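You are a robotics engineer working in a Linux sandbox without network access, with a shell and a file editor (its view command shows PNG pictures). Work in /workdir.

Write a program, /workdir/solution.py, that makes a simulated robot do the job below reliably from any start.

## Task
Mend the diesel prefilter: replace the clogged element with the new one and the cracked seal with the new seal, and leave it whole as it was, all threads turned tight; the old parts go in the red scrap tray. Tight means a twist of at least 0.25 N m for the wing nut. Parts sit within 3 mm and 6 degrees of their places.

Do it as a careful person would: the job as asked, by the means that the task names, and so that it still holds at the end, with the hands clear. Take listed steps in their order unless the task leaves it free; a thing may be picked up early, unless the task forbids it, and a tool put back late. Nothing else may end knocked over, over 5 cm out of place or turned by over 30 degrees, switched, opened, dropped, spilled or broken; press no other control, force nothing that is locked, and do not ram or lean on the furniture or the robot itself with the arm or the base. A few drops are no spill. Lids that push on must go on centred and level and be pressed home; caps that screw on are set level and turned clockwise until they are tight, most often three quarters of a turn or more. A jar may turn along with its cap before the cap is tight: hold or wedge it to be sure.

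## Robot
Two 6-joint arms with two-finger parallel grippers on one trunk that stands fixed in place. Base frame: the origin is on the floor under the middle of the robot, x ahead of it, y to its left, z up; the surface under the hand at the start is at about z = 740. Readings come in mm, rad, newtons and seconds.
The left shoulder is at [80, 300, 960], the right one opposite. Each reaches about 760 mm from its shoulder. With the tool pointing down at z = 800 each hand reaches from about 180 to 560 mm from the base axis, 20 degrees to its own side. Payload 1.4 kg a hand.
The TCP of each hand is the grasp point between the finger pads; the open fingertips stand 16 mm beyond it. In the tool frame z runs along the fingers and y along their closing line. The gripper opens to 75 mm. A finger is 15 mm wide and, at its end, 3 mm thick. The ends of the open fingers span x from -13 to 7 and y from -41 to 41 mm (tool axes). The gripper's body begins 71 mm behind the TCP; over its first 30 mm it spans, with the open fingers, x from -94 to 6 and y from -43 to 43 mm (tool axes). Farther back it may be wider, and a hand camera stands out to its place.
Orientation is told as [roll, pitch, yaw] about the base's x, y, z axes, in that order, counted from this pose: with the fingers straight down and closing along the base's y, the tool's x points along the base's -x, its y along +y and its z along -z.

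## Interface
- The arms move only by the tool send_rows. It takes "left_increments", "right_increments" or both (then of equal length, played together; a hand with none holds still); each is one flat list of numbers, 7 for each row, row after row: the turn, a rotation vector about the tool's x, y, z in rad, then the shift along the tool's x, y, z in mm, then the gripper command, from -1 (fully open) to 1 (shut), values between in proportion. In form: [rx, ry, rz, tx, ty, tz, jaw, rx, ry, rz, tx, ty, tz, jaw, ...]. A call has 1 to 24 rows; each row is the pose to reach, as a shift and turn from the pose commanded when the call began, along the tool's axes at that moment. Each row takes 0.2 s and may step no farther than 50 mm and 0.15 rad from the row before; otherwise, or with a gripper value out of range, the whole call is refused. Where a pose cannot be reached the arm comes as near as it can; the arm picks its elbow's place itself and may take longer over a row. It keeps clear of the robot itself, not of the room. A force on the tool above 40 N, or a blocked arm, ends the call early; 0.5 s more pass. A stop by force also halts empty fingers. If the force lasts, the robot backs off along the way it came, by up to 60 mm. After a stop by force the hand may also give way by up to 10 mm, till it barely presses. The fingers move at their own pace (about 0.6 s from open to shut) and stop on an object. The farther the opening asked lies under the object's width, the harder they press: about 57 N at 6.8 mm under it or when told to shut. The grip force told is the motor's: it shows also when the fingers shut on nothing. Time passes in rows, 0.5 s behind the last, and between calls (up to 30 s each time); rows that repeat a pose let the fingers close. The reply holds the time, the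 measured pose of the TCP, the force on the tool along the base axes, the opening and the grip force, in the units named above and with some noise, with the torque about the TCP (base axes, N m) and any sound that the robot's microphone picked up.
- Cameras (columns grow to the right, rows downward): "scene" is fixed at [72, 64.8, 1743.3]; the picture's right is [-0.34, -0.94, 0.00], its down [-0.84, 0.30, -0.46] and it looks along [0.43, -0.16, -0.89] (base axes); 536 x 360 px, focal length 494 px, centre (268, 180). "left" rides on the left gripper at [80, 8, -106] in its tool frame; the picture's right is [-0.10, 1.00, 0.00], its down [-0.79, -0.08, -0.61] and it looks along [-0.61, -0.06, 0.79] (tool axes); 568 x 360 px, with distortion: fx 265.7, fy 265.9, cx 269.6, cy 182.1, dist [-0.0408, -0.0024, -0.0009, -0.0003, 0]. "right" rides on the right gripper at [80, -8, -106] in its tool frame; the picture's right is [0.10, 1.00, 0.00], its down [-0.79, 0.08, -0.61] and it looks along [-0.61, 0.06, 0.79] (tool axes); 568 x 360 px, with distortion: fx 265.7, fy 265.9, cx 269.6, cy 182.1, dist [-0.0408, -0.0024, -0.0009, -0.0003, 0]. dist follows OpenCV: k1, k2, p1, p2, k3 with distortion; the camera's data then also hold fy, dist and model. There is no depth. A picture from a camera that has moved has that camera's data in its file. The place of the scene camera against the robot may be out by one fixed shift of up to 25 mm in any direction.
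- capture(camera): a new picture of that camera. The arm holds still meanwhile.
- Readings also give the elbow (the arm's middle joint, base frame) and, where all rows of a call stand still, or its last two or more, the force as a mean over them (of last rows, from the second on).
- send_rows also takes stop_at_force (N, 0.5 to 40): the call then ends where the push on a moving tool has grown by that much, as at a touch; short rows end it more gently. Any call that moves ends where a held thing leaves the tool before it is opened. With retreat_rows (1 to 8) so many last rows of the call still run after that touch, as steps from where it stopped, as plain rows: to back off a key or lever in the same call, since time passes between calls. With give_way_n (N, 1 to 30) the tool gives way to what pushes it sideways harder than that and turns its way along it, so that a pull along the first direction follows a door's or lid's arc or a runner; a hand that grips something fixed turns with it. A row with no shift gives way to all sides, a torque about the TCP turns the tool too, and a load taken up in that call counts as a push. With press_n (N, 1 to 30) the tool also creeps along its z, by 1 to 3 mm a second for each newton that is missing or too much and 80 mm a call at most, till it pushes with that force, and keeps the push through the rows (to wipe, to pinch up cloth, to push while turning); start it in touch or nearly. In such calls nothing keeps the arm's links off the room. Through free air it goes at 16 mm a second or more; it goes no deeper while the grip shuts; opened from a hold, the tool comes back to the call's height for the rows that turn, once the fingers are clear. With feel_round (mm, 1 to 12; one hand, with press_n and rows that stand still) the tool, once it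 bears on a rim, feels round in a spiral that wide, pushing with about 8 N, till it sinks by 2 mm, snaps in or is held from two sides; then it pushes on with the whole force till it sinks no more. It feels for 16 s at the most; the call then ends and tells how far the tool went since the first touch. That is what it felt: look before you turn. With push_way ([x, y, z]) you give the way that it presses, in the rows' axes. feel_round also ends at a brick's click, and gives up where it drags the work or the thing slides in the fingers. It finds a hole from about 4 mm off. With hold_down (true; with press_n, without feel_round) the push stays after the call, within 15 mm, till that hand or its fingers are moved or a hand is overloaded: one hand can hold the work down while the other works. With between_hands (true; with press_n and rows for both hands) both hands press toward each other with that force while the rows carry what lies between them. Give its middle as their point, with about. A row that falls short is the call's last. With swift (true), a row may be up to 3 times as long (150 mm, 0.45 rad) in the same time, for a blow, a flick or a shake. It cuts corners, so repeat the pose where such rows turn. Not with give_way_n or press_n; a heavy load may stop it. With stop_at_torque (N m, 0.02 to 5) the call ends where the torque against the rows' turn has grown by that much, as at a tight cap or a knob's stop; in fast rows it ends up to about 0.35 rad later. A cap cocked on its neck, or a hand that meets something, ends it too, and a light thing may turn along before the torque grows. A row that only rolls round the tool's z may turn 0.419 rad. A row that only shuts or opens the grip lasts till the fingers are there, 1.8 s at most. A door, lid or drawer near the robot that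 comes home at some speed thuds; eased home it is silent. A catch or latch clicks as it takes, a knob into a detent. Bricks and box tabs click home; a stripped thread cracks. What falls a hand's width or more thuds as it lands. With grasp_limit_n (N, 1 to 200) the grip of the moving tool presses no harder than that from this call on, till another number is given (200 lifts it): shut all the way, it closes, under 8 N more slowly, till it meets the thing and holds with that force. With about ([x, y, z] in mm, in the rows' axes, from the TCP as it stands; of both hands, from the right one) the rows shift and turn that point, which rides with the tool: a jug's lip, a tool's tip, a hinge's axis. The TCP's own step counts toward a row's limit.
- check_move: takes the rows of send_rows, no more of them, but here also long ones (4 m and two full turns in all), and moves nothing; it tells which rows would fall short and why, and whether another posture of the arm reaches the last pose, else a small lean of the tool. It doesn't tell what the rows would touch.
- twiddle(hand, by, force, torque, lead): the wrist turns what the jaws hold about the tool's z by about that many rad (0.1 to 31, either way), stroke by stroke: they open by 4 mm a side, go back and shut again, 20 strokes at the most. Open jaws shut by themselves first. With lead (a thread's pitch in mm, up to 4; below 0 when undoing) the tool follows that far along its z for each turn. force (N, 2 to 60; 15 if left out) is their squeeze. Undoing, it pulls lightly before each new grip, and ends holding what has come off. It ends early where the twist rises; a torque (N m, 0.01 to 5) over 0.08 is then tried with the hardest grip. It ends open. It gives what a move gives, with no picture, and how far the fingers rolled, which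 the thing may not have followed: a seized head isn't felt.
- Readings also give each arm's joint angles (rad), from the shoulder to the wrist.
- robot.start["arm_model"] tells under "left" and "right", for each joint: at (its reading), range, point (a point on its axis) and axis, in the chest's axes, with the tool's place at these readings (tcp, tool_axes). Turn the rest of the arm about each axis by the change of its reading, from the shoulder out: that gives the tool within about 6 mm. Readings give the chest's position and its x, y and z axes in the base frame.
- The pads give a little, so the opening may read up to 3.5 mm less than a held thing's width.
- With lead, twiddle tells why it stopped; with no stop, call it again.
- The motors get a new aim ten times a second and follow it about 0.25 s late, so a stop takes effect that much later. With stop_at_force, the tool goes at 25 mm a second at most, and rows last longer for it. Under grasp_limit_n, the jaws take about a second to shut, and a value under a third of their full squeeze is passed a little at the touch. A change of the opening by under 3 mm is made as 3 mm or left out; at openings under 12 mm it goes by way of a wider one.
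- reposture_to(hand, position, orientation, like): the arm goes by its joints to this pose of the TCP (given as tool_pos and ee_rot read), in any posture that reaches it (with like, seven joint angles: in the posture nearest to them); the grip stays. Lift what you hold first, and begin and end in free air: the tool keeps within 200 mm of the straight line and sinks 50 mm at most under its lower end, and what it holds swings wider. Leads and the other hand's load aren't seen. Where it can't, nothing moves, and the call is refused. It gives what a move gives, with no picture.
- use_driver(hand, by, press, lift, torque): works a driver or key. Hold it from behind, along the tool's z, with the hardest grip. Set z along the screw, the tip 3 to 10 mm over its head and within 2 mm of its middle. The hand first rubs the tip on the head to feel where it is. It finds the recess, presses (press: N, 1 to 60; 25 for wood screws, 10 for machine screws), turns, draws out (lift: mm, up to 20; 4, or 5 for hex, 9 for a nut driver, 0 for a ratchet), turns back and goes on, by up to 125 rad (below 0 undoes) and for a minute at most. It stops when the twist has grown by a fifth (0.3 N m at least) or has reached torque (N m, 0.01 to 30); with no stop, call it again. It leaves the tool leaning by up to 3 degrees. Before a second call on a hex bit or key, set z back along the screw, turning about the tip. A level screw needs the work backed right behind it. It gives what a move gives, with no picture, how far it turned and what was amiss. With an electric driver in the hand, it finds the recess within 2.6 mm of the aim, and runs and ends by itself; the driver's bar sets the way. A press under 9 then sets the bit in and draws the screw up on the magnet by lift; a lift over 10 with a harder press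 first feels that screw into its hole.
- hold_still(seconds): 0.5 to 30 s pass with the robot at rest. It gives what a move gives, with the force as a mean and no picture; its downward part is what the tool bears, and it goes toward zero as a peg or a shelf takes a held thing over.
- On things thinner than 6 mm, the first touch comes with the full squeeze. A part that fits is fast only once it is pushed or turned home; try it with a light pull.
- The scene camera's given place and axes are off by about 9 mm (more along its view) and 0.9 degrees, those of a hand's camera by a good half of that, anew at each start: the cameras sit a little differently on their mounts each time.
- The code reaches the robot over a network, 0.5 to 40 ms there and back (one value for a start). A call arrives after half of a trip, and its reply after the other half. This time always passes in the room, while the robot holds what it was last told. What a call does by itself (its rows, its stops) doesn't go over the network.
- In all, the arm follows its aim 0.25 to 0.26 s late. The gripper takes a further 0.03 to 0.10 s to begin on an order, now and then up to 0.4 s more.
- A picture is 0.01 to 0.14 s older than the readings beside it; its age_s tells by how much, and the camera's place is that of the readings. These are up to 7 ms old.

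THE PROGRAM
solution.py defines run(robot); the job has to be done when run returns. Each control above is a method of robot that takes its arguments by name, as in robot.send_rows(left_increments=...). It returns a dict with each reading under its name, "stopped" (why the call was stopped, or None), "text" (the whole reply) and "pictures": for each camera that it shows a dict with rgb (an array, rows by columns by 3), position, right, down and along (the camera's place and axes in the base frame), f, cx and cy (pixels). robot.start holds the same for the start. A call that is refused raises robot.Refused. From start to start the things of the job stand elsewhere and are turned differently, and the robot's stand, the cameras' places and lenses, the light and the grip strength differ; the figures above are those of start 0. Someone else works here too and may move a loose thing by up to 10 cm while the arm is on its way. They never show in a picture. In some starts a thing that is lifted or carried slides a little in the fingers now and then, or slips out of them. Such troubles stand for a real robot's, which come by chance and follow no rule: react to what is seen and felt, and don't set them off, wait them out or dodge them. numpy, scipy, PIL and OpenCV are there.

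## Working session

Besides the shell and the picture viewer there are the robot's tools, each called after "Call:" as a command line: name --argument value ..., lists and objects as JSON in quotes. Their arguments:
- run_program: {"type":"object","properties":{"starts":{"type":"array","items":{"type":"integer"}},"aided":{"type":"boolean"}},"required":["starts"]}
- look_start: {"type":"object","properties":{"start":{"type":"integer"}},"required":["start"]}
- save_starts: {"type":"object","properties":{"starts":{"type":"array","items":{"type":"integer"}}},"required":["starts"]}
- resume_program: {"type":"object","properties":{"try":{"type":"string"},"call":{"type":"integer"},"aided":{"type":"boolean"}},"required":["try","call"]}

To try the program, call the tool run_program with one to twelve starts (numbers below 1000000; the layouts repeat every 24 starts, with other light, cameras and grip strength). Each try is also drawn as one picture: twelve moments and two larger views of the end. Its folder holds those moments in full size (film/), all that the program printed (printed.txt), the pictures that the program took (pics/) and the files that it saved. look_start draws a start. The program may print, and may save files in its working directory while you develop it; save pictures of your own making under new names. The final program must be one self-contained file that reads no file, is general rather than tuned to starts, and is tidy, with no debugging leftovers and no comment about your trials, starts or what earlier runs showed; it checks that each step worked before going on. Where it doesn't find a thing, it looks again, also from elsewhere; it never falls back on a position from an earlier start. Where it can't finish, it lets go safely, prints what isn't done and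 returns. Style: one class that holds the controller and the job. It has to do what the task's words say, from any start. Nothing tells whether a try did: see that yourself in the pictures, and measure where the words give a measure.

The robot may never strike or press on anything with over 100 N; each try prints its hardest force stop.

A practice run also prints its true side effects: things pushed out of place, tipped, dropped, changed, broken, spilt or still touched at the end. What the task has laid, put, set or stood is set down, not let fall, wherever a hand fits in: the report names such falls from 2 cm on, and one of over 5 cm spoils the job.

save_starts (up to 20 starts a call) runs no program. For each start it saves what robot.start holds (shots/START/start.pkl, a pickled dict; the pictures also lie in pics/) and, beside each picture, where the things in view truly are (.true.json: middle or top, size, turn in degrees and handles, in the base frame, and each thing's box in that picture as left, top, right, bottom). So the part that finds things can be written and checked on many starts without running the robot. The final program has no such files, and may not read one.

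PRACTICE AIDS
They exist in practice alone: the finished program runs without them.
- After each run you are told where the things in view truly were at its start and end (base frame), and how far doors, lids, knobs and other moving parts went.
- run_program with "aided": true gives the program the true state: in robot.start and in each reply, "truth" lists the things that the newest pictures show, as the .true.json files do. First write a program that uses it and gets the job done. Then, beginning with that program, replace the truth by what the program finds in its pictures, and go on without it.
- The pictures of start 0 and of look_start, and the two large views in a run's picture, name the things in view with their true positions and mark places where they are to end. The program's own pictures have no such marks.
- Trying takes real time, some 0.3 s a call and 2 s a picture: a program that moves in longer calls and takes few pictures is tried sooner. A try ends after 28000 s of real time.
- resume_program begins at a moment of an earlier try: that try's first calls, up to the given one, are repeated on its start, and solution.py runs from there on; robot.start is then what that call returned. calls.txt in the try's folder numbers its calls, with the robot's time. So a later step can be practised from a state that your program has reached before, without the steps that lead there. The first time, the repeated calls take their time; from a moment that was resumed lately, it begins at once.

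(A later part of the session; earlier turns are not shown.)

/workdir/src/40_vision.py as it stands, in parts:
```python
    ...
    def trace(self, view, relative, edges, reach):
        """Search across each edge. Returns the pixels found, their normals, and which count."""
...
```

```bash
cd /workdir && sed -i 's/^RESUME = .*/RESUME = (); LIMIT = 3; CHEAT = False/' dev/full.py && dev/mk full.py && tail -1 solution.py && cat dev/rec.py && df -h /workdir | tail -1 && du -sh runs
```

```text
RESUME = (); LIMIT = 3; CHEAT = False

# ---- development only
import pickle, time, copy, traceback, os
np.set_printoptions(precision=2, suppress=True, linewidth=170)
import copyreg; copyreg.pickle(Grip, lambda g: (SimpleNamespace, (), dict(vars(g))))
class Rec:
    def __init__(s, robot):
        s.r = robot; s.start = robot.start; s.Refused = robot.Refused; s.log = [('start', {}, robot.start)]; s.n = 0; s.truth = {}; s.job = None; s.states = {}
        s.take(robot.start)
    def take(s, o):
        for t in o.get('truth') or []: s.truth[t['name']] = t
    def __getattr__(s, name):
        def f(**k):
            if s.job is not None: s.states[s.n] = snapshot(s.job)
            o = getattr(s.r, name)(**k); s.n += 1; s.log.append((name, k, o)); s.take(o); return o
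        return f
    def save(s):
        s.states[s.n] = snapshot(s.job)
        pickle.dump(dict(log=s.log, states=s.states, n=s.n), open('log.pkl', 'wb'))
def snapshot(job):
    d = {k: copy.copy(v) for k, v in vars(job).items() if k not in ('robot', 'reading', 'arms', 'random')}
    d['arms'] = [SimpleNamespace(**{k: copy.copy(v) if isinstance(v, (list, dict)) else v for k, v in vars(a).items()}) for a in job.arms]
    d.pop('_f', 0)
    d['reading'] = job.reading; d['random'] = copy.deepcopy(job.random)
    return d
def restore(state, robot, cls=None):
    job = object.__new__(cls or PrefilterMender); vars(job).update(copy.deepcopy(state)); job.robot = robot
    for v in getattr(job, 'surveys', []): v.arm = job.arms[HANDS.index(v.arm.name)]
    return job
def begin(robot, run=None, call=None, cls=None):
    rec = Rec(robot)
    if run:
        D = pickle.load(open(f'/workdir/runs/{run}/log.pkl', 'rb')); job = restore(D['states'][call], rec, cls); rec.n = call
        for c in D['log'][:len(D['log']) - (D['n'] - call)]: rec.take(c[2])
    else: job = (cls or PrefilterMender)(rec)
    rec.job = job
    return job
def show(job, arm, tag=''):
    l = job.reading; h = arm.name; T = job.tool(arm); rel = T[:3, 3] - (job.things['head'][:3, 3] if 'head' in job.things else 0)
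    extra = [x for x in l['text'].split('\n') if not x.startswith(('left_', 'right_', 'chest', 'left joints', 'right joints', 'clock', 'stopped', 'stops so'))]
    lag = job.goal_tool(arm)[:3, 3] - T[:3, 3]
    print(job.robot.n, tag, f"t={l['clock']}", 'rel', rel.round(1), 'lag', lag.round(1), 'hd %.0f' % np.degrees(wrap(bearing(T[:3, 1]) - np.pi / 2)), 'F', l[h + '_force'], 'Tz', l[h + '_wrist_torque'][2], 'open', l[h + '_opening'], l[h + '_finger_force'], (l['stopped'] or '')[:110], extra or '')
def tr(job, *names):
    for n in names:
        t = job.robot.truth.get(n)
        if t: print('     ', n, t['centre'], 'yaw', t['yaw'], 'tilt', t['tilt'], t['foot_top_z'], t['size'])
/dev/vda        252G  4.3G   77G   6% /
2.9G	runs
```

Call:
run_program --starts '[144,145,146,147,148,149,150,151,152,153,154,155]' --aided true

```text
start 144: the program ran to its end; ended at 840 s after 511 calls; force stops 0; side effects: none; picture: runs/046_start144/film.png
truly, at the start (base frame, mm): new seal middle [472.0, -271.0, 755.0], turned -96.0 degrees; new element middle [381.0, -235.0, 770.0], turned 101.0 degrees; filter bowl middle [500.0, -150.0, 842.0], turned -90.0 degrees; wing nut middle [500.0, -150.0, 899.0], turned -90.0 degrees; clogged element middle [500.0, -150.0, 833.0], turned -90.0 degrees; cracked seal middle [500.0, -150.0, 793.0], turned -90.0 degrees; scrap top [500.0, 120.0, 744.0], turned -90.0 degrees; seal rest middle [472.0, -271.0, 746.0], turned -96.0 degrees; red scrap tray middle [500.0, 120.0, 755.0], turned -90.0 degrees; leaflet middle [735.0, -116.0, 873.0], turned -79.0 degrees
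truly, at the end (base frame, mm): new seal middle [500.0, -150.0, 793.0], turned -78.0 degrees; new element middle [500.0, -150.0, 833.0], turned 135.0 degrees; element collar middle [500.0, -150.0, 872.0], turned -92.0 degrees; filter bowl middle [500.0, -151.0, 842.0], turned -90.0 degrees; wing nut middle [500.0, -150.0, 900.0], turned 174.0 degrees; clogged element middle [489.0, 67.0, 774.0], turned -65.0 degrees; cracked seal middle [528.0, 168.0, 747.0], turned -19.0 degrees; scrap top [500.0, 120.0, 744.0], turned -90.0 degrees; seal rest middle [472.0, -271.0, 746.0], turned -96.0 degrees
t=840 The filter is mended.

start 145: the program ran to its end; ended at 850 s after 498 calls; force stops 0; side effects: none; picture: runs/046_start145/film.png
truly, at the start (base frame, mm): new seal middle [419.0, -300.0, 755.0], turned -125.0 degrees; new element middle [442.0, -158.0, 770.0], turned 75.0 degrees; filter bowl middle [400.0, -50.0, 842.0], turned -90.0 degrees; wing nut middle [400.0, -50.0, 899.0], turned -90.0 degrees; clogged element middle [400.0, -50.0, 833.0], turned -90.0 degrees; cracked seal middle [400.0, -50.0, 793.0], turned -90.0 degrees; scrap top [400.0, 220.0, 744.0], turned -90.0 degrees; seal rest middle [419.0, -300.0, 746.0], turned -125.0 degrees; red scrap tray middle [400.0, 220.0, 755.0], turned -90.0 degrees; leaflet middle [666.0, -55.0, 873.0], turned -91.0 degrees
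truly, at the end (base frame, mm): new seal middle [400.0, -50.0, 793.0], turned -85.0 degrees; new element middle [400.0, -50.0, 833.0], turned 77.0 degrees; element collar middle [399.0, -50.0, 872.0], turned -90.0 degrees; filter bowl middle [401.0, -50.0, 842.0], turned -90.0 degrees; wing nut middle [400.0, -50.0, 900.0], turned -153.0 degrees; clogged element middle [403.0, 271.0, 774.0], turned -18.0 degrees; cracked seal middle [401.0, 196.0, 747.0], turned -48.0 degrees; scrap top [400.0, 220.0, 744.0], turned -90.0 degrees; seal rest middle [418.0, -300.0, 746.0], turned -125.0 degrees; red scrap tray middle [400.0, 220.0, 755.0], turned -90.0 degrees
t=850 Setback: the old seal has slipped out of the fingers | The filter is mended.

start 146: the program ran to its end; ended at 893 s after 519 calls; force stops 0; side effects: none; picture: runs/046_start146/film.png
truly, at the start (base frame, mm): new seal middle [486.0, -179.0, 755.0], turned -99.0 degrees; new element middle [475.0, 150.0, 770.0], turned -39.0 degrees; element collar middle [450.0, 50.0, 872.0], turned -90.0 degrees; filter bowl middle [450.0, 50.0, 842.0], turned -90.0 degrees; wing nut middle [450.0, 50.0, 899.0], turned -90.0 degrees; clogged element middle [450.0, 50.0, 833.0], turned -90.0 degrees; cracked seal middle [450.0, 50.0, 793.0], turned -90.0 degrees; scrap top [450.0, 320.0, 744.0], turned -90.0 degrees; red scrap tray middle [450.0, 320.0, 755.0], turned -90.0 degrees; seal rest middle [486.0, -179.0, 746.0], turned -99.0 degrees; leaflet middle [675.0, 84.0, 873.0], turned -102.0 degrees
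truly, at the end (base frame, mm): new seal middle [450.0, 50.0, 793.0], turned -72.0 degrees; new element middle [450.0, 50.0, 833.0], turned 95.0 degrees; filter bowl middle [450.0, 50.0, 842.0], turned -93.0 degrees; wing nut middle [450.0, 50.0, 900.0], turned -2.0 degrees; clogged element middle [452.0, 368.0, 774.0], turned -29.0 degrees; cracked seal middle [473.0, 272.0, 747.0], turned -135.0 degrees; scrap top [450.0, 320.0, 744.0], turned -90.0 degrees; red scrap tray middle [450.0, 320.0, 755.0], turned -90.0 degrees; seal rest middle [486.0, -179.0, 746.0], turned -99.0 degrees
t=893 The filter is mended.

start 147: the program ran to its end; ended at 881 s after 514 calls; force stops 0; side effects: none; picture: runs/046_start147/film.png
truly, at the start (base frame, mm): new seal middle [270.0, -262.0, 755.0], turned -112.0 degrees; new element middle [286.0, -176.0, 770.0], turned 70.0 degrees; element collar middle [400.0, -100.0, 872.0], turned -90.0 degrees; filter bowl middle [400.0, -100.0, 842.0], turned -90.0 degrees; wing nut middle [400.0, -100.0, 899.0], turned -90.0 degrees; clogged element middle [400.0, -100.0, 833.0], turned -90.0 degrees; cracked seal middle [400.0, -100.0, 793.0], turned -90.0 degrees; scrap top [400.0, 170.0, 744.0], turned -90.0 degrees; red scrap tray middle [400.0, 170.0, 755.0], turned -90.0 degrees; seal rest middle [270.0, -262.0, 746.0], turned -112.0 degrees; leaflet middle [652.0, -167.0, 873.0], turned -74.0 degrees
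truly, at the end (base frame, mm): new seal middle [400.0, -100.0, 793.0], turned -161.0 degrees; new element middle [400.0, -99.0, 833.0], turned -133.0 degrees; element collar middle [400.0, -100.0, 872.0], turned -109.0 degrees; filter bowl middle [399.0, -100.0, 842.0], turned 115.0 degrees; wing nut middle [400.0, -100.0, 900.0], turned -153.0 degrees; cracked seal middle [403.0, 196.0, 747.0], turned -51.0 degrees; seal rest middle [269.0, -260.0, 746.0], turned -113.0 degrees; red scrap tray middle [400.0, 170.0, 755.0], turned -90.0 degrees
t=880 Setback: the bowl or something near it has moved | The filter is mended.

start 148: the program ran to its end; ended at 900 s after 538 calls; force stops 0; side effects: pf scrap was pushed out of place; picture: runs/046_start148/film.png
truly, at the start (base frame, mm): new seal middle [246.0, -221.0, 755.0], turned -63.0 degrees; new element middle [356.0, -201.0, 770.0], turned -28.0 degrees; element collar middle [400.0, -100.0, 872.0], turned -90.0 degrees; filter bowl middle [400.0, -100.0, 842.0], turned -90.0 degrees; wing nut middle [400.0, -100.0, 899.0], turned -90.0 degrees; clogged element middle [400.0, -100.0, 833.0], turned -90.0 degrees; cracked seal middle [400.0, -100.0, 793.0], turned -90.0 degrees; scrap top [400.0, 170.0, 744.0], turned -90.0 degrees; red scrap tray middle [400.0, 170.0, 755.0], turned -90.0 degrees; seal rest middle [246.0, -221.0, 746.0], turned -63.0 degrees; leaflet middle [689.0, 24.0, 873.0], turned -98.0 degrees
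truly, at the end (base frame, mm): new seal middle [400.0, -100.0, 793.0], turned 142.0 degrees; new element middle [400.0, -100.0, 833.0], turned -38.0 degrees; element collar middle [400.0, -100.0, 872.0], turned -90.0 degrees; filter bowl middle [400.0, -99.0, 842.0], turned 49.0 degrees; wing nut middle [400.0, -100.0, 900.0], turned -152.0 degrees; clogged element middle [398.0, 173.0, 774.0], turned -62.0 degrees; cracked seal middle [396.0, 261.0, 747.0], turned -100.0 degrees; scrap top [393.0, 221.0, 744.0], turned -91.0 degrees; seal rest middle [246.0, -221.0, 746.0], turned -63.0 degrees; red scrap tray middle [393.0, 221.0, 755.0], turned -91.0 degrees
t=900 Setback: the fingers did not get hold of the old seal | Setback: the old seal has slipped out of the fingers | The filter is mended.

start 149: the program ran to its end; ended at 810 s after 494 calls; force stops 0; side effects: none; picture: runs/046_start149/film.png
truly, at the start (base frame, mm): new seal middle [394.0, -293.0, 755.0], turned -56.0 degrees; new element middle [473.0, -279.0, 770.0], turned -89.0 degrees; element collar middle [450.0, -150.0, 872.0], turned -90.0 degrees; filter bowl middle [450.0, -150.0, 842.0], turned -90.0 degrees; wing nut middle [450.0, -150.0, 899.0], turned -90.0 degrees; clogged element middle [450.0, -150.0, 833.0], turned -90.0 degrees; cracked seal middle [450.0, -150.0, 793.0], turned -90.0 degrees; scrap top [450.0, 120.0, 744.0], turned -90.0 degrees; seal rest middle [394.0, -293.0, 746.0], turned -56.0 degrees; red scrap tray middle [450.0, 120.0, 755.0], turned -90.0 degrees; leaflet middle [647.0, -279.0, 873.0], turned -82.0 degrees
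truly, at the end (base frame, mm): new seal middle [450.0, -150.0, 793.0], turned -60.0 degrees; new element middle [450.0, -150.0, 833.0], turned -98.0 degrees; element collar middle [451.0, -150.0, 872.0], turned -88.0 degrees; filter bowl middle [450.0, -151.0, 842.0], turned -94.0 degrees; wing nut middle [450.0, -150.0, 900.0], turned 44.0 degrees; clogged element middle [454.0, 75.0, 774.0], turned -72.0 degrees; cracked seal middle [471.0, 147.0, 747.0], turned -42.0 degrees; scrap top [450.0, 120.0, 744.0], turned -90.0 degrees; seal rest middle [394.0, -293.0, 746.0], turned -56.0 degrees; leaflet middle [647.0, -279.0, 873.0], turned -82.0 degrees; red scrap tray middle [450.0, 120.0, 755.0], turned -90.0 degrees
t=810 Setback: the nut or something near it has moved | The filter is mended.

start 150: the program ran to its end; ended at 897 s after 540 calls; force stops 0; side effects: none; picture: runs/046_start150/film.png
truly, at the start (base frame, mm): new seal middle [303.0, -242.0, 755.0], turned -121.0 degrees; new element middle [426.0, -324.0, 770.0], turned 15.0 degrees; element collar middle [400.0, -150.0, 872.0], turned -90.0 degrees; filter bowl middle [400.0, -150.0, 842.0], turned -90.0 degrees; wing nut middle [400.0, -150.0, 899.0], turned -90.0 degrees; clogged element middle [400.0, -150.0, 833.0], turned -90.0 degrees; cracked seal middle [400.0, -150.0, 793.0], turned -90.0 degrees; scrap top [400.0, 120.0, 744.0], turned -90.0 degrees; seal rest middle [303.0, -242.0, 746.0], turned -121.0 degrees; red scrap tray middle [400.0, 120.0, 755.0], turned -90.0 degrees; leaflet middle [677.0, -70.0, 873.0], turned -93.0 degrees
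truly, at the end (base frame, mm): new seal middle [400.0, -150.0, 793.0], turned -138.0 degrees; new element middle [400.0, -149.0, 833.0], turned 60.0 degrees; element collar middle [401.0, -150.0, 872.0], turned 90.0 degrees; filter bowl middle [400.0, -150.0, 842.0], turned 100.0 degrees; wing nut middle [400.0, -150.0, 900.0], turned -161.0 degrees; clogged element middle [408.0, 73.0, 774.0], turned -75.0 degrees; cracked seal middle [421.0, 176.0, 747.0], turned -58.0 degrees; scrap top [400.0, 120.0, 744.0], turned -90.0 degrees; seal rest middle [304.0, -244.0, 746.0], turned -123.0 degrees; red scrap tray middle [400.0, 120.0, 755.0], turned -90.0 degrees
t=897 The filter is mended.

start 151: the program ran to its end; ended at 927 s after 566 calls; force stops 0; side effects: none; picture: runs/046_start151/film.png
truly, at the start (base frame, mm): new seal middle [263.0, -232.0, 755.0], turned -75.0 degrees; new element middle [537.0, -311.0, 770.0], turned 70.0 degrees; element collar middle [450.0, -150.0, 872.0], turned -90.0 degrees; filter bowl middle [450.0, -150.0, 842.0], turned -90.0 degrees; wing nut middle [450.0, -150.0, 899.0], turned -90.0 degrees; clogged element middle [450.0, -150.0, 833.0], turned -90.0 degrees; cracked seal middle [450.0, -150.0, 793.0], turned -90.0 degrees; scrap top [450.0, 120.0, 744.0], turned -90.0 degrees; seal rest middle [263.0, -232.0, 746.0], turned -75.0 degrees; red scrap tray middle [450.0, 120.0, 755.0], turned -90.0 degrees; leaflet middle [721.0, -115.0, 873.0], turned -91.0 degrees
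truly, at the end (base frame, mm): new seal middle [450.0, -150.0, 793.0], turned 179.0 degrees; new element middle [450.0, -149.0, 833.0], turned 83.0 degrees; element collar middle [449.0, -150.0, 872.0], turned -88.0 degrees; filter bowl middle [450.0, -151.0, 842.0], turned -81.0 degrees; wing nut middle [450.0, -150.0, 900.0], turned 49.0 degrees; clogged element middle [413.0, 62.0, 774.0], turned 155.0 degrees; cracked seal middle [415.0, 139.0, 747.0], turned -46.0 degrees; scrap top [426.0, 115.0, 744.0], turned -86.0 degrees; seal rest middle [259.0, -232.0, 746.0], turned -79.0 degrees; red scrap tray middle [426.0, 115.0, 755.0], turned -86.0 degrees
t=927 Setback: the new seal or something near it has moved | The filter is mended.

start 152: the program ran to its end; ended at 464 s after 293 calls; force stops 0; side effects: none; picture: runs/046_start152/film.png
truly, at the start (base frame, mm): new seal middle [288.0, -197.0, 755.0], turned -93.0 degrees; new element middle [544.0, -343.0, 770.0], turned -120.0 degrees; element collar middle [450.0, -50.0, 872.0], turned -90.0 degrees; filter bowl middle [450.0, -50.0, 842.0], turned -90.0 degrees; wing nut middle [450.0, -50.0, 899.0], turned -90.0 degrees; clogged element middle [450.0, -50.0, 833.0], turned -90.0 degrees; cracked seal middle [450.0, -50.0, 793.0], turned -90.0 degrees; scrap top [450.0, 220.0, 744.0], turned -90.0 degrees; red scrap tray middle [450.0, 220.0, 755.0], turned -90.0 degrees; seal rest middle [288.0, -197.0, 746.0], turned -93.0 degrees; leaflet middle [744.0, 29.0, 873.0], turned -100.0 degrees
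truly, at the end (base frame, mm): new seal middle [272.0, -232.0, 755.0], turned -102.0 degrees; new element middle [544.0, -343.0, 770.0], turned -120.0 degrees; element collar middle [270.0, -117.0, 749.0], turned -64.0 degrees; filter bowl middle [444.0, -252.0, 786.0], turned -139.0 degrees; clogged element middle [449.0, 272.0, 774.0], turned -18.0 degrees; cracked seal middle [475.0, 165.0, 747.0], turned -45.0 degrees; scrap top [450.0, 220.0, 744.0], turned -90.0 degrees; seal rest middle [278.0, -214.0, 746.0], turned -101.0 degrees; red scrap tray middle [450.0, 220.0, 755.0], turned -90.0 degrees
t=464 Setback: the fingers did not get hold of the new seal | Setback: the fingers did not get hold of the new seal | Setback: the fingers did not get hold of the new seal | Setback: the fingers did not get hold of the new seal

start 153: the program ran to its end; ended at 494 s after 312 calls; force stops 0; side effects: none; picture: runs/046_start153/film.png
truly, at the start (base frame, mm): new seal middle [272.0, -164.0, 755.0], turned -69.0 degrees; new element middle [321.0, -71.0, 770.0], turned 42.0 degrees; element collar middle [450.0, -50.0, 872.0], turned -90.0 degrees; filter bowl middle [450.0, -50.0, 842.0], turned -90.0 degrees; wing nut middle [450.0, -50.0, 899.0], turned -90.0 degrees; clogged element middle [450.0, -50.0, 833.0], turned -90.0 degrees; cracked seal middle [450.0, -50.0, 793.0], turned -90.0 degrees; scrap top [450.0, 220.0, 744.0], turned -90.0 degrees; red scrap tray middle [450.0, 220.0, 755.0], turned -90.0 degrees; seal rest middle [272.0, -164.0, 746.0], turned -69.0 degrees; leaflet middle [698.0, 33.0, 873.0], turned -105.0 degrees
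truly, at the end (base frame, mm): new seal middle [452.0, -47.0, 802.0], turned 114.0 degrees; new element middle [321.0, -71.0, 770.0], turned 42.0 degrees; element collar middle [312.0, -264.0, 749.0], turned 72.0 degrees; filter bowl middle [451.0, -254.0, 786.0], turned 31.0 degrees; wing nut middle [290.0, 35.0, 752.0], turned -33.0 degrees; clogged element middle [449.0, 272.0, 774.0], turned -135.0 degrees; cracked seal middle [475.0, 170.0, 747.0], turned -93.0 degrees; scrap top [450.0, 220.0, 744.0], turned -90.0 degrees; seal rest middle [270.0, -161.0, 746.0], turned -71.0 degrees; leaflet middle [698.0, 33.0, 873.0], turned -105.0 degrees; red scrap tray middle [450.0, 220.0, 755.0], turned -90.0 degrees
t=494 Setback: the fingers did not get hold of the new seal | Setback: the hand has no room round the new seal | Setback: the hand has no room round the new seal | Setback: the hand has no room round the new seal

start 154: the program ran to its end; ended at 977 s after 611 calls; force stops 0; side effects: none; picture: runs/046_start154/film.png
truly, at the start (base frame, mm): new seal middle [266.0, -325.0, 755.0], turned -100.0 degrees; new element middle [440.0, -109.0, 770.0], turned -172.0 degrees; element collar middle [350.0, -150.0, 872.0], turned -90.0 degrees; filter bowl middle [350.0, -150.0, 842.0], turned -90.0 degrees; wing nut middle [350.0, -150.0, 899.0], turned -90.0 degrees; clogged element middle [350.0, -150.0, 833.0], turned -90.0 degrees; cracked seal middle [350.0, -150.0, 793.0], turned -90.0 degrees; scrap top [350.0, 120.0, 744.0], turned -90.0 degrees; seal rest middle [266.0, -325.0, 746.0], turned -100.0 degrees; red scrap tray middle [350.0, 120.0, 755.0], turned -90.0 degrees; leaflet middle [624.0, -110.0, 873.0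], turned -97.0 degrees
truly, at the end (base frame, mm): new seal middle [350.0, -150.0, 793.0], turned -159.0 degrees; new element middle [350.0, -150.0, 833.0], turned -154.0 degrees; filter bowl middle [350.0, -150.0, 842.0], turned -78.0 degrees; wing nut middle [350.0, -150.0, 900.0], turned -153.0 degrees; clogged element middle [348.0, 68.0, 774.0], turned 90.0 degrees; cracked seal middle [374.0, 167.0, 747.0], turned -55.0 degrees; scrap top [350.0, 120.0, 744.0], turned -90.0 degrees; seal rest middle [266.0, -325.0, 746.0], turned -100.0 degrees; red scrap tray middle [350.0, 120.0, 755.0], turned -90.0 degrees
t=977 Setback: the fingers did not get hold of the old seal | The filter is mended.

start 155: the program ran to its end; ended at 856 s after 488 calls; force stops 0; side effects: none; picture: runs/046_start155/film.png
truly, at the start (base frame, mm): new seal middle [490.0, -374.0, 755.0], turned -72.0 degrees; new element middle [406.0, -264.0, 770.0], turned -155.0 degrees; element collar middle [500.0, -150.0, 872.0], turned -90.0 degrees; filter bowl middle [500.0, -150.0, 842.0], turned -90.0 degrees; wing nut middle [500.0, -150.0, 899.0], turned -90.0 degrees; clogged element middle [500.0, -150.0, 833.0], turned -90.0 degrees; cracked seal middle [500.0, -150.0, 793.0], turned -90.0 degrees; scrap top [500.0, 120.0, 744.0], turned -90.0 degrees; seal rest middle [490.0, -374.0, 746.0], turned -72.0 degrees; red scrap tray middle [500.0, 120.0, 755.0], turned -90.0 degrees; leaflet middle [708.0, -65.0, 873.0], turned -99.0 degrees
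truly, at the end (base frame, mm): new seal middle [500.0, -150.0, 793.0], turned -58.0 degrees; new element middle [500.0, -150.0, 833.0], turned 60.0 degrees; element collar middle [500.0, -149.0, 872.0], turned 45.0 degrees; filter bowl middle [500.0, -151.0, 842.0], turned -89.0 degrees; wing nut middle [500.0, -150.0, 900.0], turned -169.0 degrees; clogged element middle [485.0, 70.0, 774.0], turned -64.0 degrees; cracked seal middle [521.0, 172.0, 747.0], turned -48.0 degrees; scrap top [500.0, 120.0, 744.0], turned -90.0 degrees; seal rest middle [490.0, -375.0, 746.0], turned -72.0 degrees
t=856 The filter is mended.
```

```bash
cd /workdir; dev/tb 046 2 200 14
```

```text
## 046_start144
57 t72 onstud nut True [0.93 0.98 51] at [  0.2  -0.2 159.4] lean 0 err [ 0.2 -0.2 -0.1] tilt 0 yawerr -0
75 t113 onstud nut True [0.82 0.85 58] at [  0.2   0.3 162.4] lean 0 err [ 0.2  0.3 -0.1] tilt 0 yawerr 0
83 t123 settle FAILED [1.18 0.9  1.37]
348 t534 picked 23.0
351 t539 load collar [0.09 0.85 41] change 0.7 0 open 23.0 at [  1.6   1.2 182.5] lean 0 err [-0.4 -0.8  1. ] tilt 0
358 t544 settle FAILED [2.   0.49 0.01]
465 t714 onstud nut True [0.81 0.88 60] at [  0.1   0.1 164.6] lean 0 err [0.1 0.1 1.1] tilt 0 yawerr -0
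487 t780 onstud nut True [0.79 0.93 64] at [  0.    0.2 161.6] lean 0 err [0.  0.2 1.1] tilt 0 yawerr 0
500 t815 onstud nut True [0.86 0.74 51] at [  0.    0.2 160.3] lean 0 err [0.  0.2 0.8] tilt 0 yawerr -0
## 046_start145
224 t362 onstud old seal True [0.87 0.83 54] at [ 0.4  0.1 61. ] lean 0 err [ 0.4  0.1 -1. ] tilt 5
224 t362 PICK old seal right grip 1 cost 10.6
232 t375 !! stopped in row 6 (right hand): the held thing left the tool; the commanded pose  @ pick/pick/glide
Setback: the old seal has slipped out of the fingers
454 t726 onstud nut True [0.83 0.87 59] at [  0.1  -0.2 164.5] lean 0 err [ 0.1 -0.2  1. ] tilt 0 yawerr -1
476 t795 onstud nut True [0.79 0.90 61] at [  0.   -0.1 161.5] lean 0 err [ 0.  -0.1  1. ] tilt 0 yawerr -0
487 t828 onstud nut True [0.78 0.78 47] at [ -0.1  -0.2 160.4] lean 0 err [-0.1 -0.2  0.9] tilt 0 yawerr 1
## 046_start146
54 t74 head left False shift 0.0
54 t74 onstud nut True [0.88 0.97 62] at [  0.1   0.2 159.8] lean 0 err [0.1 0.2 0.3] tilt 0 yawerr 1
62 t83 settle FAILED [-0.98  0.6  -0.65]
435 t670 head left False shift 0.0
435 t670 onstud nut True [0.94 0.88 58] at [  0.6   0.2 167.6] lean 0 err [0.6 0.2 0.6] tilt 0 yawerr -2
494 t838 head left False shift 0.0
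494 t838 onstud nut True [0.83 0.87 60] at [ -0.1   0.  161.5] lean 0 err [-0.1  0.   1. ] tilt 0 yawerr -0
507 t870 onstud nut True [0.92 0.94 59] at [ -0.1   0.1 160.1] lean 0 err [-0.1  0.1  0.6] tilt 0 yawerr -1
## 046_start147
364 t585 PICK bowl right grip 0 cost 2.6
367 t590 measure bowl False [-0.17 0.07 6] at [  74.6 -295.    46.5] lean 0 err [101.6   9.    0.5] tilt 0
Setback: the bowl or something near it has moved
388 t628 load bowl [0.53 0.85 52] change 1.6 1 open 54.6 at [ -2.1  -0.4 215.2] lean 2 err [-1.1  0.6  0.2] tilt 1
396 t635 load bowl [0.42 0.69 40] change 6.7 6 open 54.6 at [  4.2  -3.3 129.7] lean 3 err [ 2.2 -1.3 -0.8] tilt 8
402 t640 settle FAILED [ 0.9  -0.33  0.37]
406 t643 head right True shift 1.9
406 t643 load bowl [0.42 0.85 50] change 2.7 2 open 54.6 at [ -0.    0.1 125.6] lean 2 err [ 1.  -0.9  0.1] tilt 4
412 t648 settle FAILED [-0.57 -0.58 -1.52]
491 t823 head right False shift 0.0
491 t823 onstud nut True [0.76 0.87 59] at [  0.1   0.  161.5] lean 0 err [0.1 0.  1. ] tilt 0 yawerr 1
503 t856 onstud nut True [0.82 0.82 56] at [ -0.1   0.1 160. ] lean 0 err [-0.1  0.1  0.5] tilt 0 yawerr -0
## 046_start148
230 t369 onstud old seal True [0.73 0.85 55] at [-1.4 -1.5 65.4] lean 5 err [-1.4  0.5  2.4] tilt 4
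230 t369 PICK old seal left grip 3 cost 9.6
Setback: the fingers did not get hold of the old seal
246 t394 onstud old seal True [0.74 0.77 49] at [ 0.  -0.4 61.8] lean 9 err [0.  0.6 0.3] tilt 8
246 t394 PICK old seal left grip 3 cost 11.4
254 t407 !! stopped in row 5 (left hand): the held thing left the tool; the commanded pose i @ pick/pick/glide
Setback: the old seal has slipped out of the fingers
272 t438 load old seal [0.50 0.57 30] change 2.3 9 open 7.5 at [ -1.2 297.7  59.7] lean 9 err [-3.2  1.7  1.7] tilt 8
275 t442 load old seal [0.35 0.68 36] change 2.3 3 open 7.5 at [  1.1 319.9  50.7] lean 2 err [-0.9  0.9  0.2] tilt 2
282 t448 settle FAILED [ 1.73 -4.53  6.53]
510 t843 head right False shift 0.0
510 t843 onstud nut True [0.76 0.84 58] at [ -0.2   0.1 161.9] lean 0 err [-0.2  0.1  1.4] tilt 0 yawerr 0
522 t874 onstud nut False [0.70 0.45 31] at [ -0.2   0.1 161.9] lean 0 err [-0.2  0.1  2.4] tilt 0 yawerr -9
525 t877 onstud nut True [0.90 0.89 57] at [ -0.2  -0.2 160.8] lean 0 err [-0.2 -0.2  1.3] tilt 0 yawerr 1
## 046_start149
195 t308 == STEP unseat_old_seal
198 t313 onstud old seal True [0.43 0.84 41] at [-0.   0.  53.6] lean 0 err [-0.   0.   0.6] tilt 0
212 t330 settle FAILED [0.88 0.8  5.16]
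365 t554 picked 54.8
368 t559 load bowl [0.62 0.78 47] change 0.6 0 open 54.8 at [ -0.1  -0.6 217.6] lean 1 err [-1.1  1.4  1.1] tilt 1
375 t565 settle FAILED [-0.38  0.22 -1.98]
391 t585 PICK nut right grip 0 cost 3.8
394 t588 measure nut False [-0.09 0.03 2] at [-147.7  122.1   11.9] lean 0 err [ 13.3 -84.9   0.4] tilt 0 yawerr -5
Setback: the nut or something near it has moved
466 t752 head right False shift 0.0
466 t752 onstud nut True [0.74 0.88 60] at [ -0.1   0.1 162. ] lean 0 err [-0.1  0.1  1.5] tilt 0 yawerr -1
478 t784 onstud nut False [0.84 0.39 26] at [ -0.1   0.1 162. ] lean 0 err [-0.1  0.1  2.5] tilt 0 yawerr -28
481 t787 onstud nut True [0.94 0.82 55] at [ -0.2  -0.1 161. ] lean 0 err [-0.2 -0.1  1.5] tilt 0 yawerr 1
## 046_start150
494 t809 head right False shift 0.0
494 t809 onstud nut True [0.79 0.74 51] at [  0.3  -0.3 161.1] lean 0 err [ 0.3 -0.3  0.6] tilt 0 yawerr -0
520 t865 head right False shift 0.0
520 t865 onstud nut True [0.79 0.72 44] at [  0.2  -0.1 159.8] lean 0 err [ 0.2 -0.1  0.3] tilt 0 yawerr 1
530 t879 head right False shift 0.0
530 t879 onstud nut True [0.73 0.68 46] at [ -0.    0.2 160.1] lean 0 err [-0.   0.2  0.6] tilt 0 yawerr 1
## 046_start151
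241 t383 load old seal [0.61 0.87 45] change 3.5 7 open 7.8 at [ 22.4 296.2  58.8] lean 7 err [ 2.4 -0.8  1.3] tilt 7
244 t387 load old seal [0.52 0.75 39] change 0.5 1 open 7.8 at [-18.7 295.9  51.3] lean 1 err [0.3 0.9 0.8] tilt 0
251 t393 settle FAILED [2.8  2.87 7.19]
270 t425 PICK new seal right grip 3 cost 6.3
275 t437 measure new seal True [0.77 0.86 59] at [-188.2  -82.    17.5] lean 1 err [-1.2 -0.   2.5] tilt 0
Setback: the new seal or something near it has moved
415 t652 load bowl [0.57 0.80 48] change 2.9 3 open 54.6 at [ -2.2  -1.1 217.9] lean 3 err [-2.2  1.9  1.4] tilt 1
420 t657 load bowl [0.42 0.27 17] change 0.0 0 open 54.6 at [  6.2  -6.1 128.2] lean 2 err [ 3.2 -3.1 -0.8] tilt 9
426 t662 settle FAILED [-1.19  0.73 -0.11]
493 t739 onstud nut True [0.66 0.75 51] at [  0.6  -0.2 167.4] lean 0 err [ 0.6 -0.2  0.4] tilt 0 yawerr 0
496 t741 onstud nut True [0.81 0.88 60] at [  0.2   0.4 167.5] lean 0 err [0.2 0.4 0.5] tilt 0 yawerr 0
504 t751 settle FAILED [0.56 0.17 5.8 ]
519 t810 onstud nut True [0.80 0.84 57] at [  0.3   0.1 164.5] lean 0 err [0.3 0.1 1. ] tilt 0 yawerr 0
542 t877 onstud nut True [0.77 0.90 61] at [ -0.    0.2 161.5] lean 0 err [-0.   0.2  1. ] tilt 0 yawerr 1
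## 046_start152
246 t401 PICK new seal left grip 1 cost 5.2
249 t406 measure new seal True [0.90 0.91 75] at [-159.  -147.4   13. ] lean 0 err [ 3.  -0.4 -2. ] tilt 0
Setback: the fingers did not get hold of the new seal
259 t418 PICK new seal left grip 1 cost 5.3
262 t424 measure new seal True [0.91 0.93 76] at [-162.  -159.6   13.8] lean 0 err [ 2.  -0.6 -1.2] tilt 0
Setback: the fingers did not get hold of the new seal
271 t435 PICK new seal left grip 1 cost 7.9
274 t440 measure new seal True [0.90 0.90 74] at [-170.1 -166.7   13.7] lean 0 err [ 1.9 -0.7 -1.3] tilt 0
Setback: the fingers did not get hold of the new seal
283 t451 PICK new seal left grip 1 cost 7.1
286 t457 measure new seal True [0.88 0.94 75] at [-175.  -174.7   14.2] lean 0 err [ 1.  -0.7 -0.8] tilt 0
Setback: the fingers did not get hold of the new seal
## 046_start153
266 t428 PICK new seal right grip 3 cost 6.2
270 t439 measure new seal True [0.93 0.95 79] at [-178.5 -114.4   15.9] lean 0 err [-0.5 -0.4  0.9] tilt 0
Setback: the fingers did not get hold of the new seal
299 t480 let go new seal off [0.6 1.6 0.8] F [ 2.   4.3 -2.6]
306 t488 onstud new seal True [0.73 0.99 66] at [ 4.1  4.6 60.2] lean 20 err [ 2.1  1.6 -1.3] tilt 21
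Setback: the hand has no room round the new seal
309 t491 onstud new seal True [0.75 0.97 64] at [ 3.9  4.4 60.4] lean 20 err [ 1.9  1.4 -1.1] tilt 21
Setback: the hand has no room round the new seal
312 t494 onstud new seal True [0.83 1.00 72] at [ 4.3  3.5 60.5] lean 20 err [ 2.3  0.5 -1. ] tilt 21
Setback: the hand has no room round the new seal
## 046_start154
217 t356 onstud old seal True [0.83 0.89 57] at [ 0.  -1.6 64.2] lean 25 err [ 0.  -0.6  0.2] tilt 1
217 t356 PICK old seal right grip 1 cost 10.8
224 t370 !! stopped in row 2 (right hand): the held thing left the tool; the commanded pose  @ pick/pick/jaws
Setback: the fingers did not get hold of the old seal
486 t729 picked 54.0
489 t731 load bowl [0.54 0.84 51] change 0.9 0 open 54.0 at [  0.2  -2.3 218.9] lean 1 err [-0.8  0.7  2.4] tilt 1
496 t737 settle FAILED [-0.13 -0.27 -0.23]
586 t922 head right False shift 0.0
586 t922 onstud nut True [0.78 0.86 60] at [ -0.2   0.4 162. ] lean 0 err [-0.2  0.4  1.5] tilt 0 yawerr 0
599 t954 head right False shift 0.0
599 t954 onstud nut True [0.70 0.61 42] at [ -0.4   0.3 160.8] lean 1 err [-0.4  0.3  1.3] tilt 0 yawerr 1
## 046_start155
372 t592 picked 54.8
376 t601 load bowl [0.55 0.87 52] change 0.8 1 open 54.8 at [ -2.9   3.2 216.8] lean 2 err [-0.9  1.2  0.3] tilt 1
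383 t607 settle FAILED [ 1.17  0.27 -2.6 ]
448 t732 onstud nut True [0.81 0.88 60] at [  0.1  -0.2 164. ] lean 0 err [ 0.1 -0.2  0.5] tilt 0 yawerr -0
465 t799 onstud nut True [0.81 0.93 63] at [ -0.1   0.  161.1] lean 0 err [-0.1  0.   0.6] tilt 0 yawerr -0
477 t832 onstud nut True [0.80 0.88 60] at [ -0.1  -0.2 159.7] lean 0 err [-0.1 -0.2  0.2] tilt 0 yawerr -1
```

```bash
cd /workdir && cat > dev/tb <<'E'
#!/bin/bash
# troubles of runs matching $1
for d in /workdir/runs/$1*; do echo "## ${d##*/}"; grep -v 'torque grew' $d/trace.txt | grep -E -B${2:-0} '^Setback|!!|FAILED|Error' | grep -v -E '^--|^Setback: a move' | cut -c1-${3:-210} | head -${4:-8}; done
E
cat dev/calls.py; grep -E '^(2[0-9][0-9]|30[0-9]) ' runs/046_start148/trace.txt | cut -c1-170; python3 dev/calls.py 046_start148 272 287 'cracked seal'
```

```text
# calls.py RUN from to [thing]
from lg import *
R=Run(sys.argv[1]); fc=R.truth(R.n0).get('filter bowl',{}).get('centre')
for n in range(int(sys.argv[2]),int(sys.argv[3])+1):
    name,k,o=R.call(n); j=R.job(n)
    if name=='capture': print(n,'capture'); continue
    h='left' if 'left_increments' in k else 'right'; a=j.arms[HANDS.index(h)]; H=j.things['head'][:3,3]; T=j.tool(a)
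    p=j.job if 0 else R.job(n-1).arms[HANDS.index(h)]; r=np.reshape(k[h+'_increments'],(-1,7)); A=p.aim@frame(r[-1,:3],r[-1,3:6])
    t=[x for x in o.get('truth') or [] if len(sys.argv)>4 and x['name']==TN[sys.argv[4]]]
    print(n,h[0],len(r),*[f'{x[:7]}={v}' for x,v in k.items() if 'incr' not in x and x!='push_way'],'tcp',(T[:3,3]-H).round(1),'aim-is',(A-j.read_pose(a))[:3,3].round(1),'F',o[h+'_force'],'op',o[h+'_opening'],(o['stopped'] or '')[:50],*[f"| {np.subtract(x['centre'],[*fc[:2],740])} t{x['tilt']}" for x in t])
201 t321 measure tray True [0.71 0.93 54] at [  0.8 270.6  16.3] lean 0 err [0.8 0.6 1.3] tilt 0
204 t323 measure old element True [0.88 0.98 94] at [  5.3 223.7  34.3] lean 0 err [0.3 0.7 0.3] tilt 0
204 t323 == STEP unseat_old_seal
207 t328 onstud old seal True [0.45 0.86 42] at [ 0.   0.4 54.1] lean 1 err [0.  0.4 1.1] tilt 0
223 t356 onstud old seal True [0.84 0.86 57] at [ 0.4 -1.2 63.1] lean 4 err [0.4 0.8 0.1] tilt 4
223 t356 == STEP transfer old seal tray
227 t364 measure tray True [0.59 0.71 42] at [  0.5 270.   16.5] lean 0 err [0.5 0.  1.5] tilt 0
230 t369 onstud old seal True [0.73 0.85 55] at [-1.4 -1.5 65.4] lean 5 err [-1.4  0.5  2.4] tilt 4
230 t369 PICK old seal left grip 3 cost 9.6
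243 t390 measure tray True [0.67 0.89 51] at [ -0.5 271.3  16.6] lean 0 err [-0.5  1.3  1.6] tilt 0
246 t394 onstud old seal True [0.74 0.77 49] at [ 0.  -0.4 61.8] lean 9 err [0.  0.6 0.3] tilt 8
246 t394 PICK old seal left grip 3 cost 11.4
254 t407 !! stopped in row 5 (left hand): the held thing left the tool; the commanded pose i @ pick/pick/glide
258 t415 measure tray True [0.91 0.91 58] at [ -0.1 270.8  16.8] lean 1 err [-0.1  0.8  1.8] tilt 0
261 t419 onstud old seal True [0.52 0.93 51] at [ 4.4 -2.6 61.3] lean 21 err [ 0.4 -0.6 -0.2] tilt 21
261 t419 PICK old seal left grip 1 cost 12.6
269 t432 picked 7.5
272 t438 load old seal [0.50 0.57 30] change 2.3 9 open 7.5 at [ -1.2 297.7  59.7] lean 9 err [-3.2  1.7  1.7] tilt 8
275 t442 load old seal [0.35 0.68 36] change 2.3 3 open 7.5 at [  1.1 319.9  50.7] lean 2 err [-0.9  0.9  0.2] tilt 2
282 t448 settle FAILED [ 1.73 -4.53  6.53]
283 t449 let go old seal off [ 1.9 -0.8 11.8] F [ 0.5 -3.2 20.9]
290 t457 measure tray False [0.52 0.53 25] at [ -0.1 270.8  16.8] lean 1 err [  6.9 -50.2   1.8] tilt 0
290 t457 spot tray True at [ -7.8 321.7  16.8] lean 0 err [-0.8  0.7  1.8] tilt 0
293 t463 measure tray True [0.81 1.00 46] at [ -9.7 321.1  17.2] lean 0 err [-2.7  0.1  2.2] tilt 0
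293 t463 spot old seal True at [ -5.6 362.    5.6] lean 0 err [-1.6  1.  -1.4] tilt 0
296 t467 measure old seal True [0.92 0.90 65] at [ -5.4 361.8   8.8] lean 0 err [-1.4  0.8  1.8] tilt 0
296 t467 == STEP fit_new_seal
299 t473 measure new seal True [1.00 0.89 80] at [-154.  -122.8   14.8] lean 0 err [-0.  -1.8 -0.2] tilt 0
299 t473 PICK new seal right grip 3 cost 6.2
305 t489 measure new seal True [0.93 0.88 71] at [-155.6 -120.6   16.2] lean 0 err [-1.6  0.4  1.2] tilt 0
272 captureTraceback (most recent call last):
  File "/workdir/dev/calls.py", line 9, in <module>
    t=[x for x in o.get('truth') or [] if len(sys.argv)>4 and x['name']==TN[sys.argv[4]]]
                                                                         ~~^^^^^^^^^^^^^
KeyError: 'cracked seal'
```

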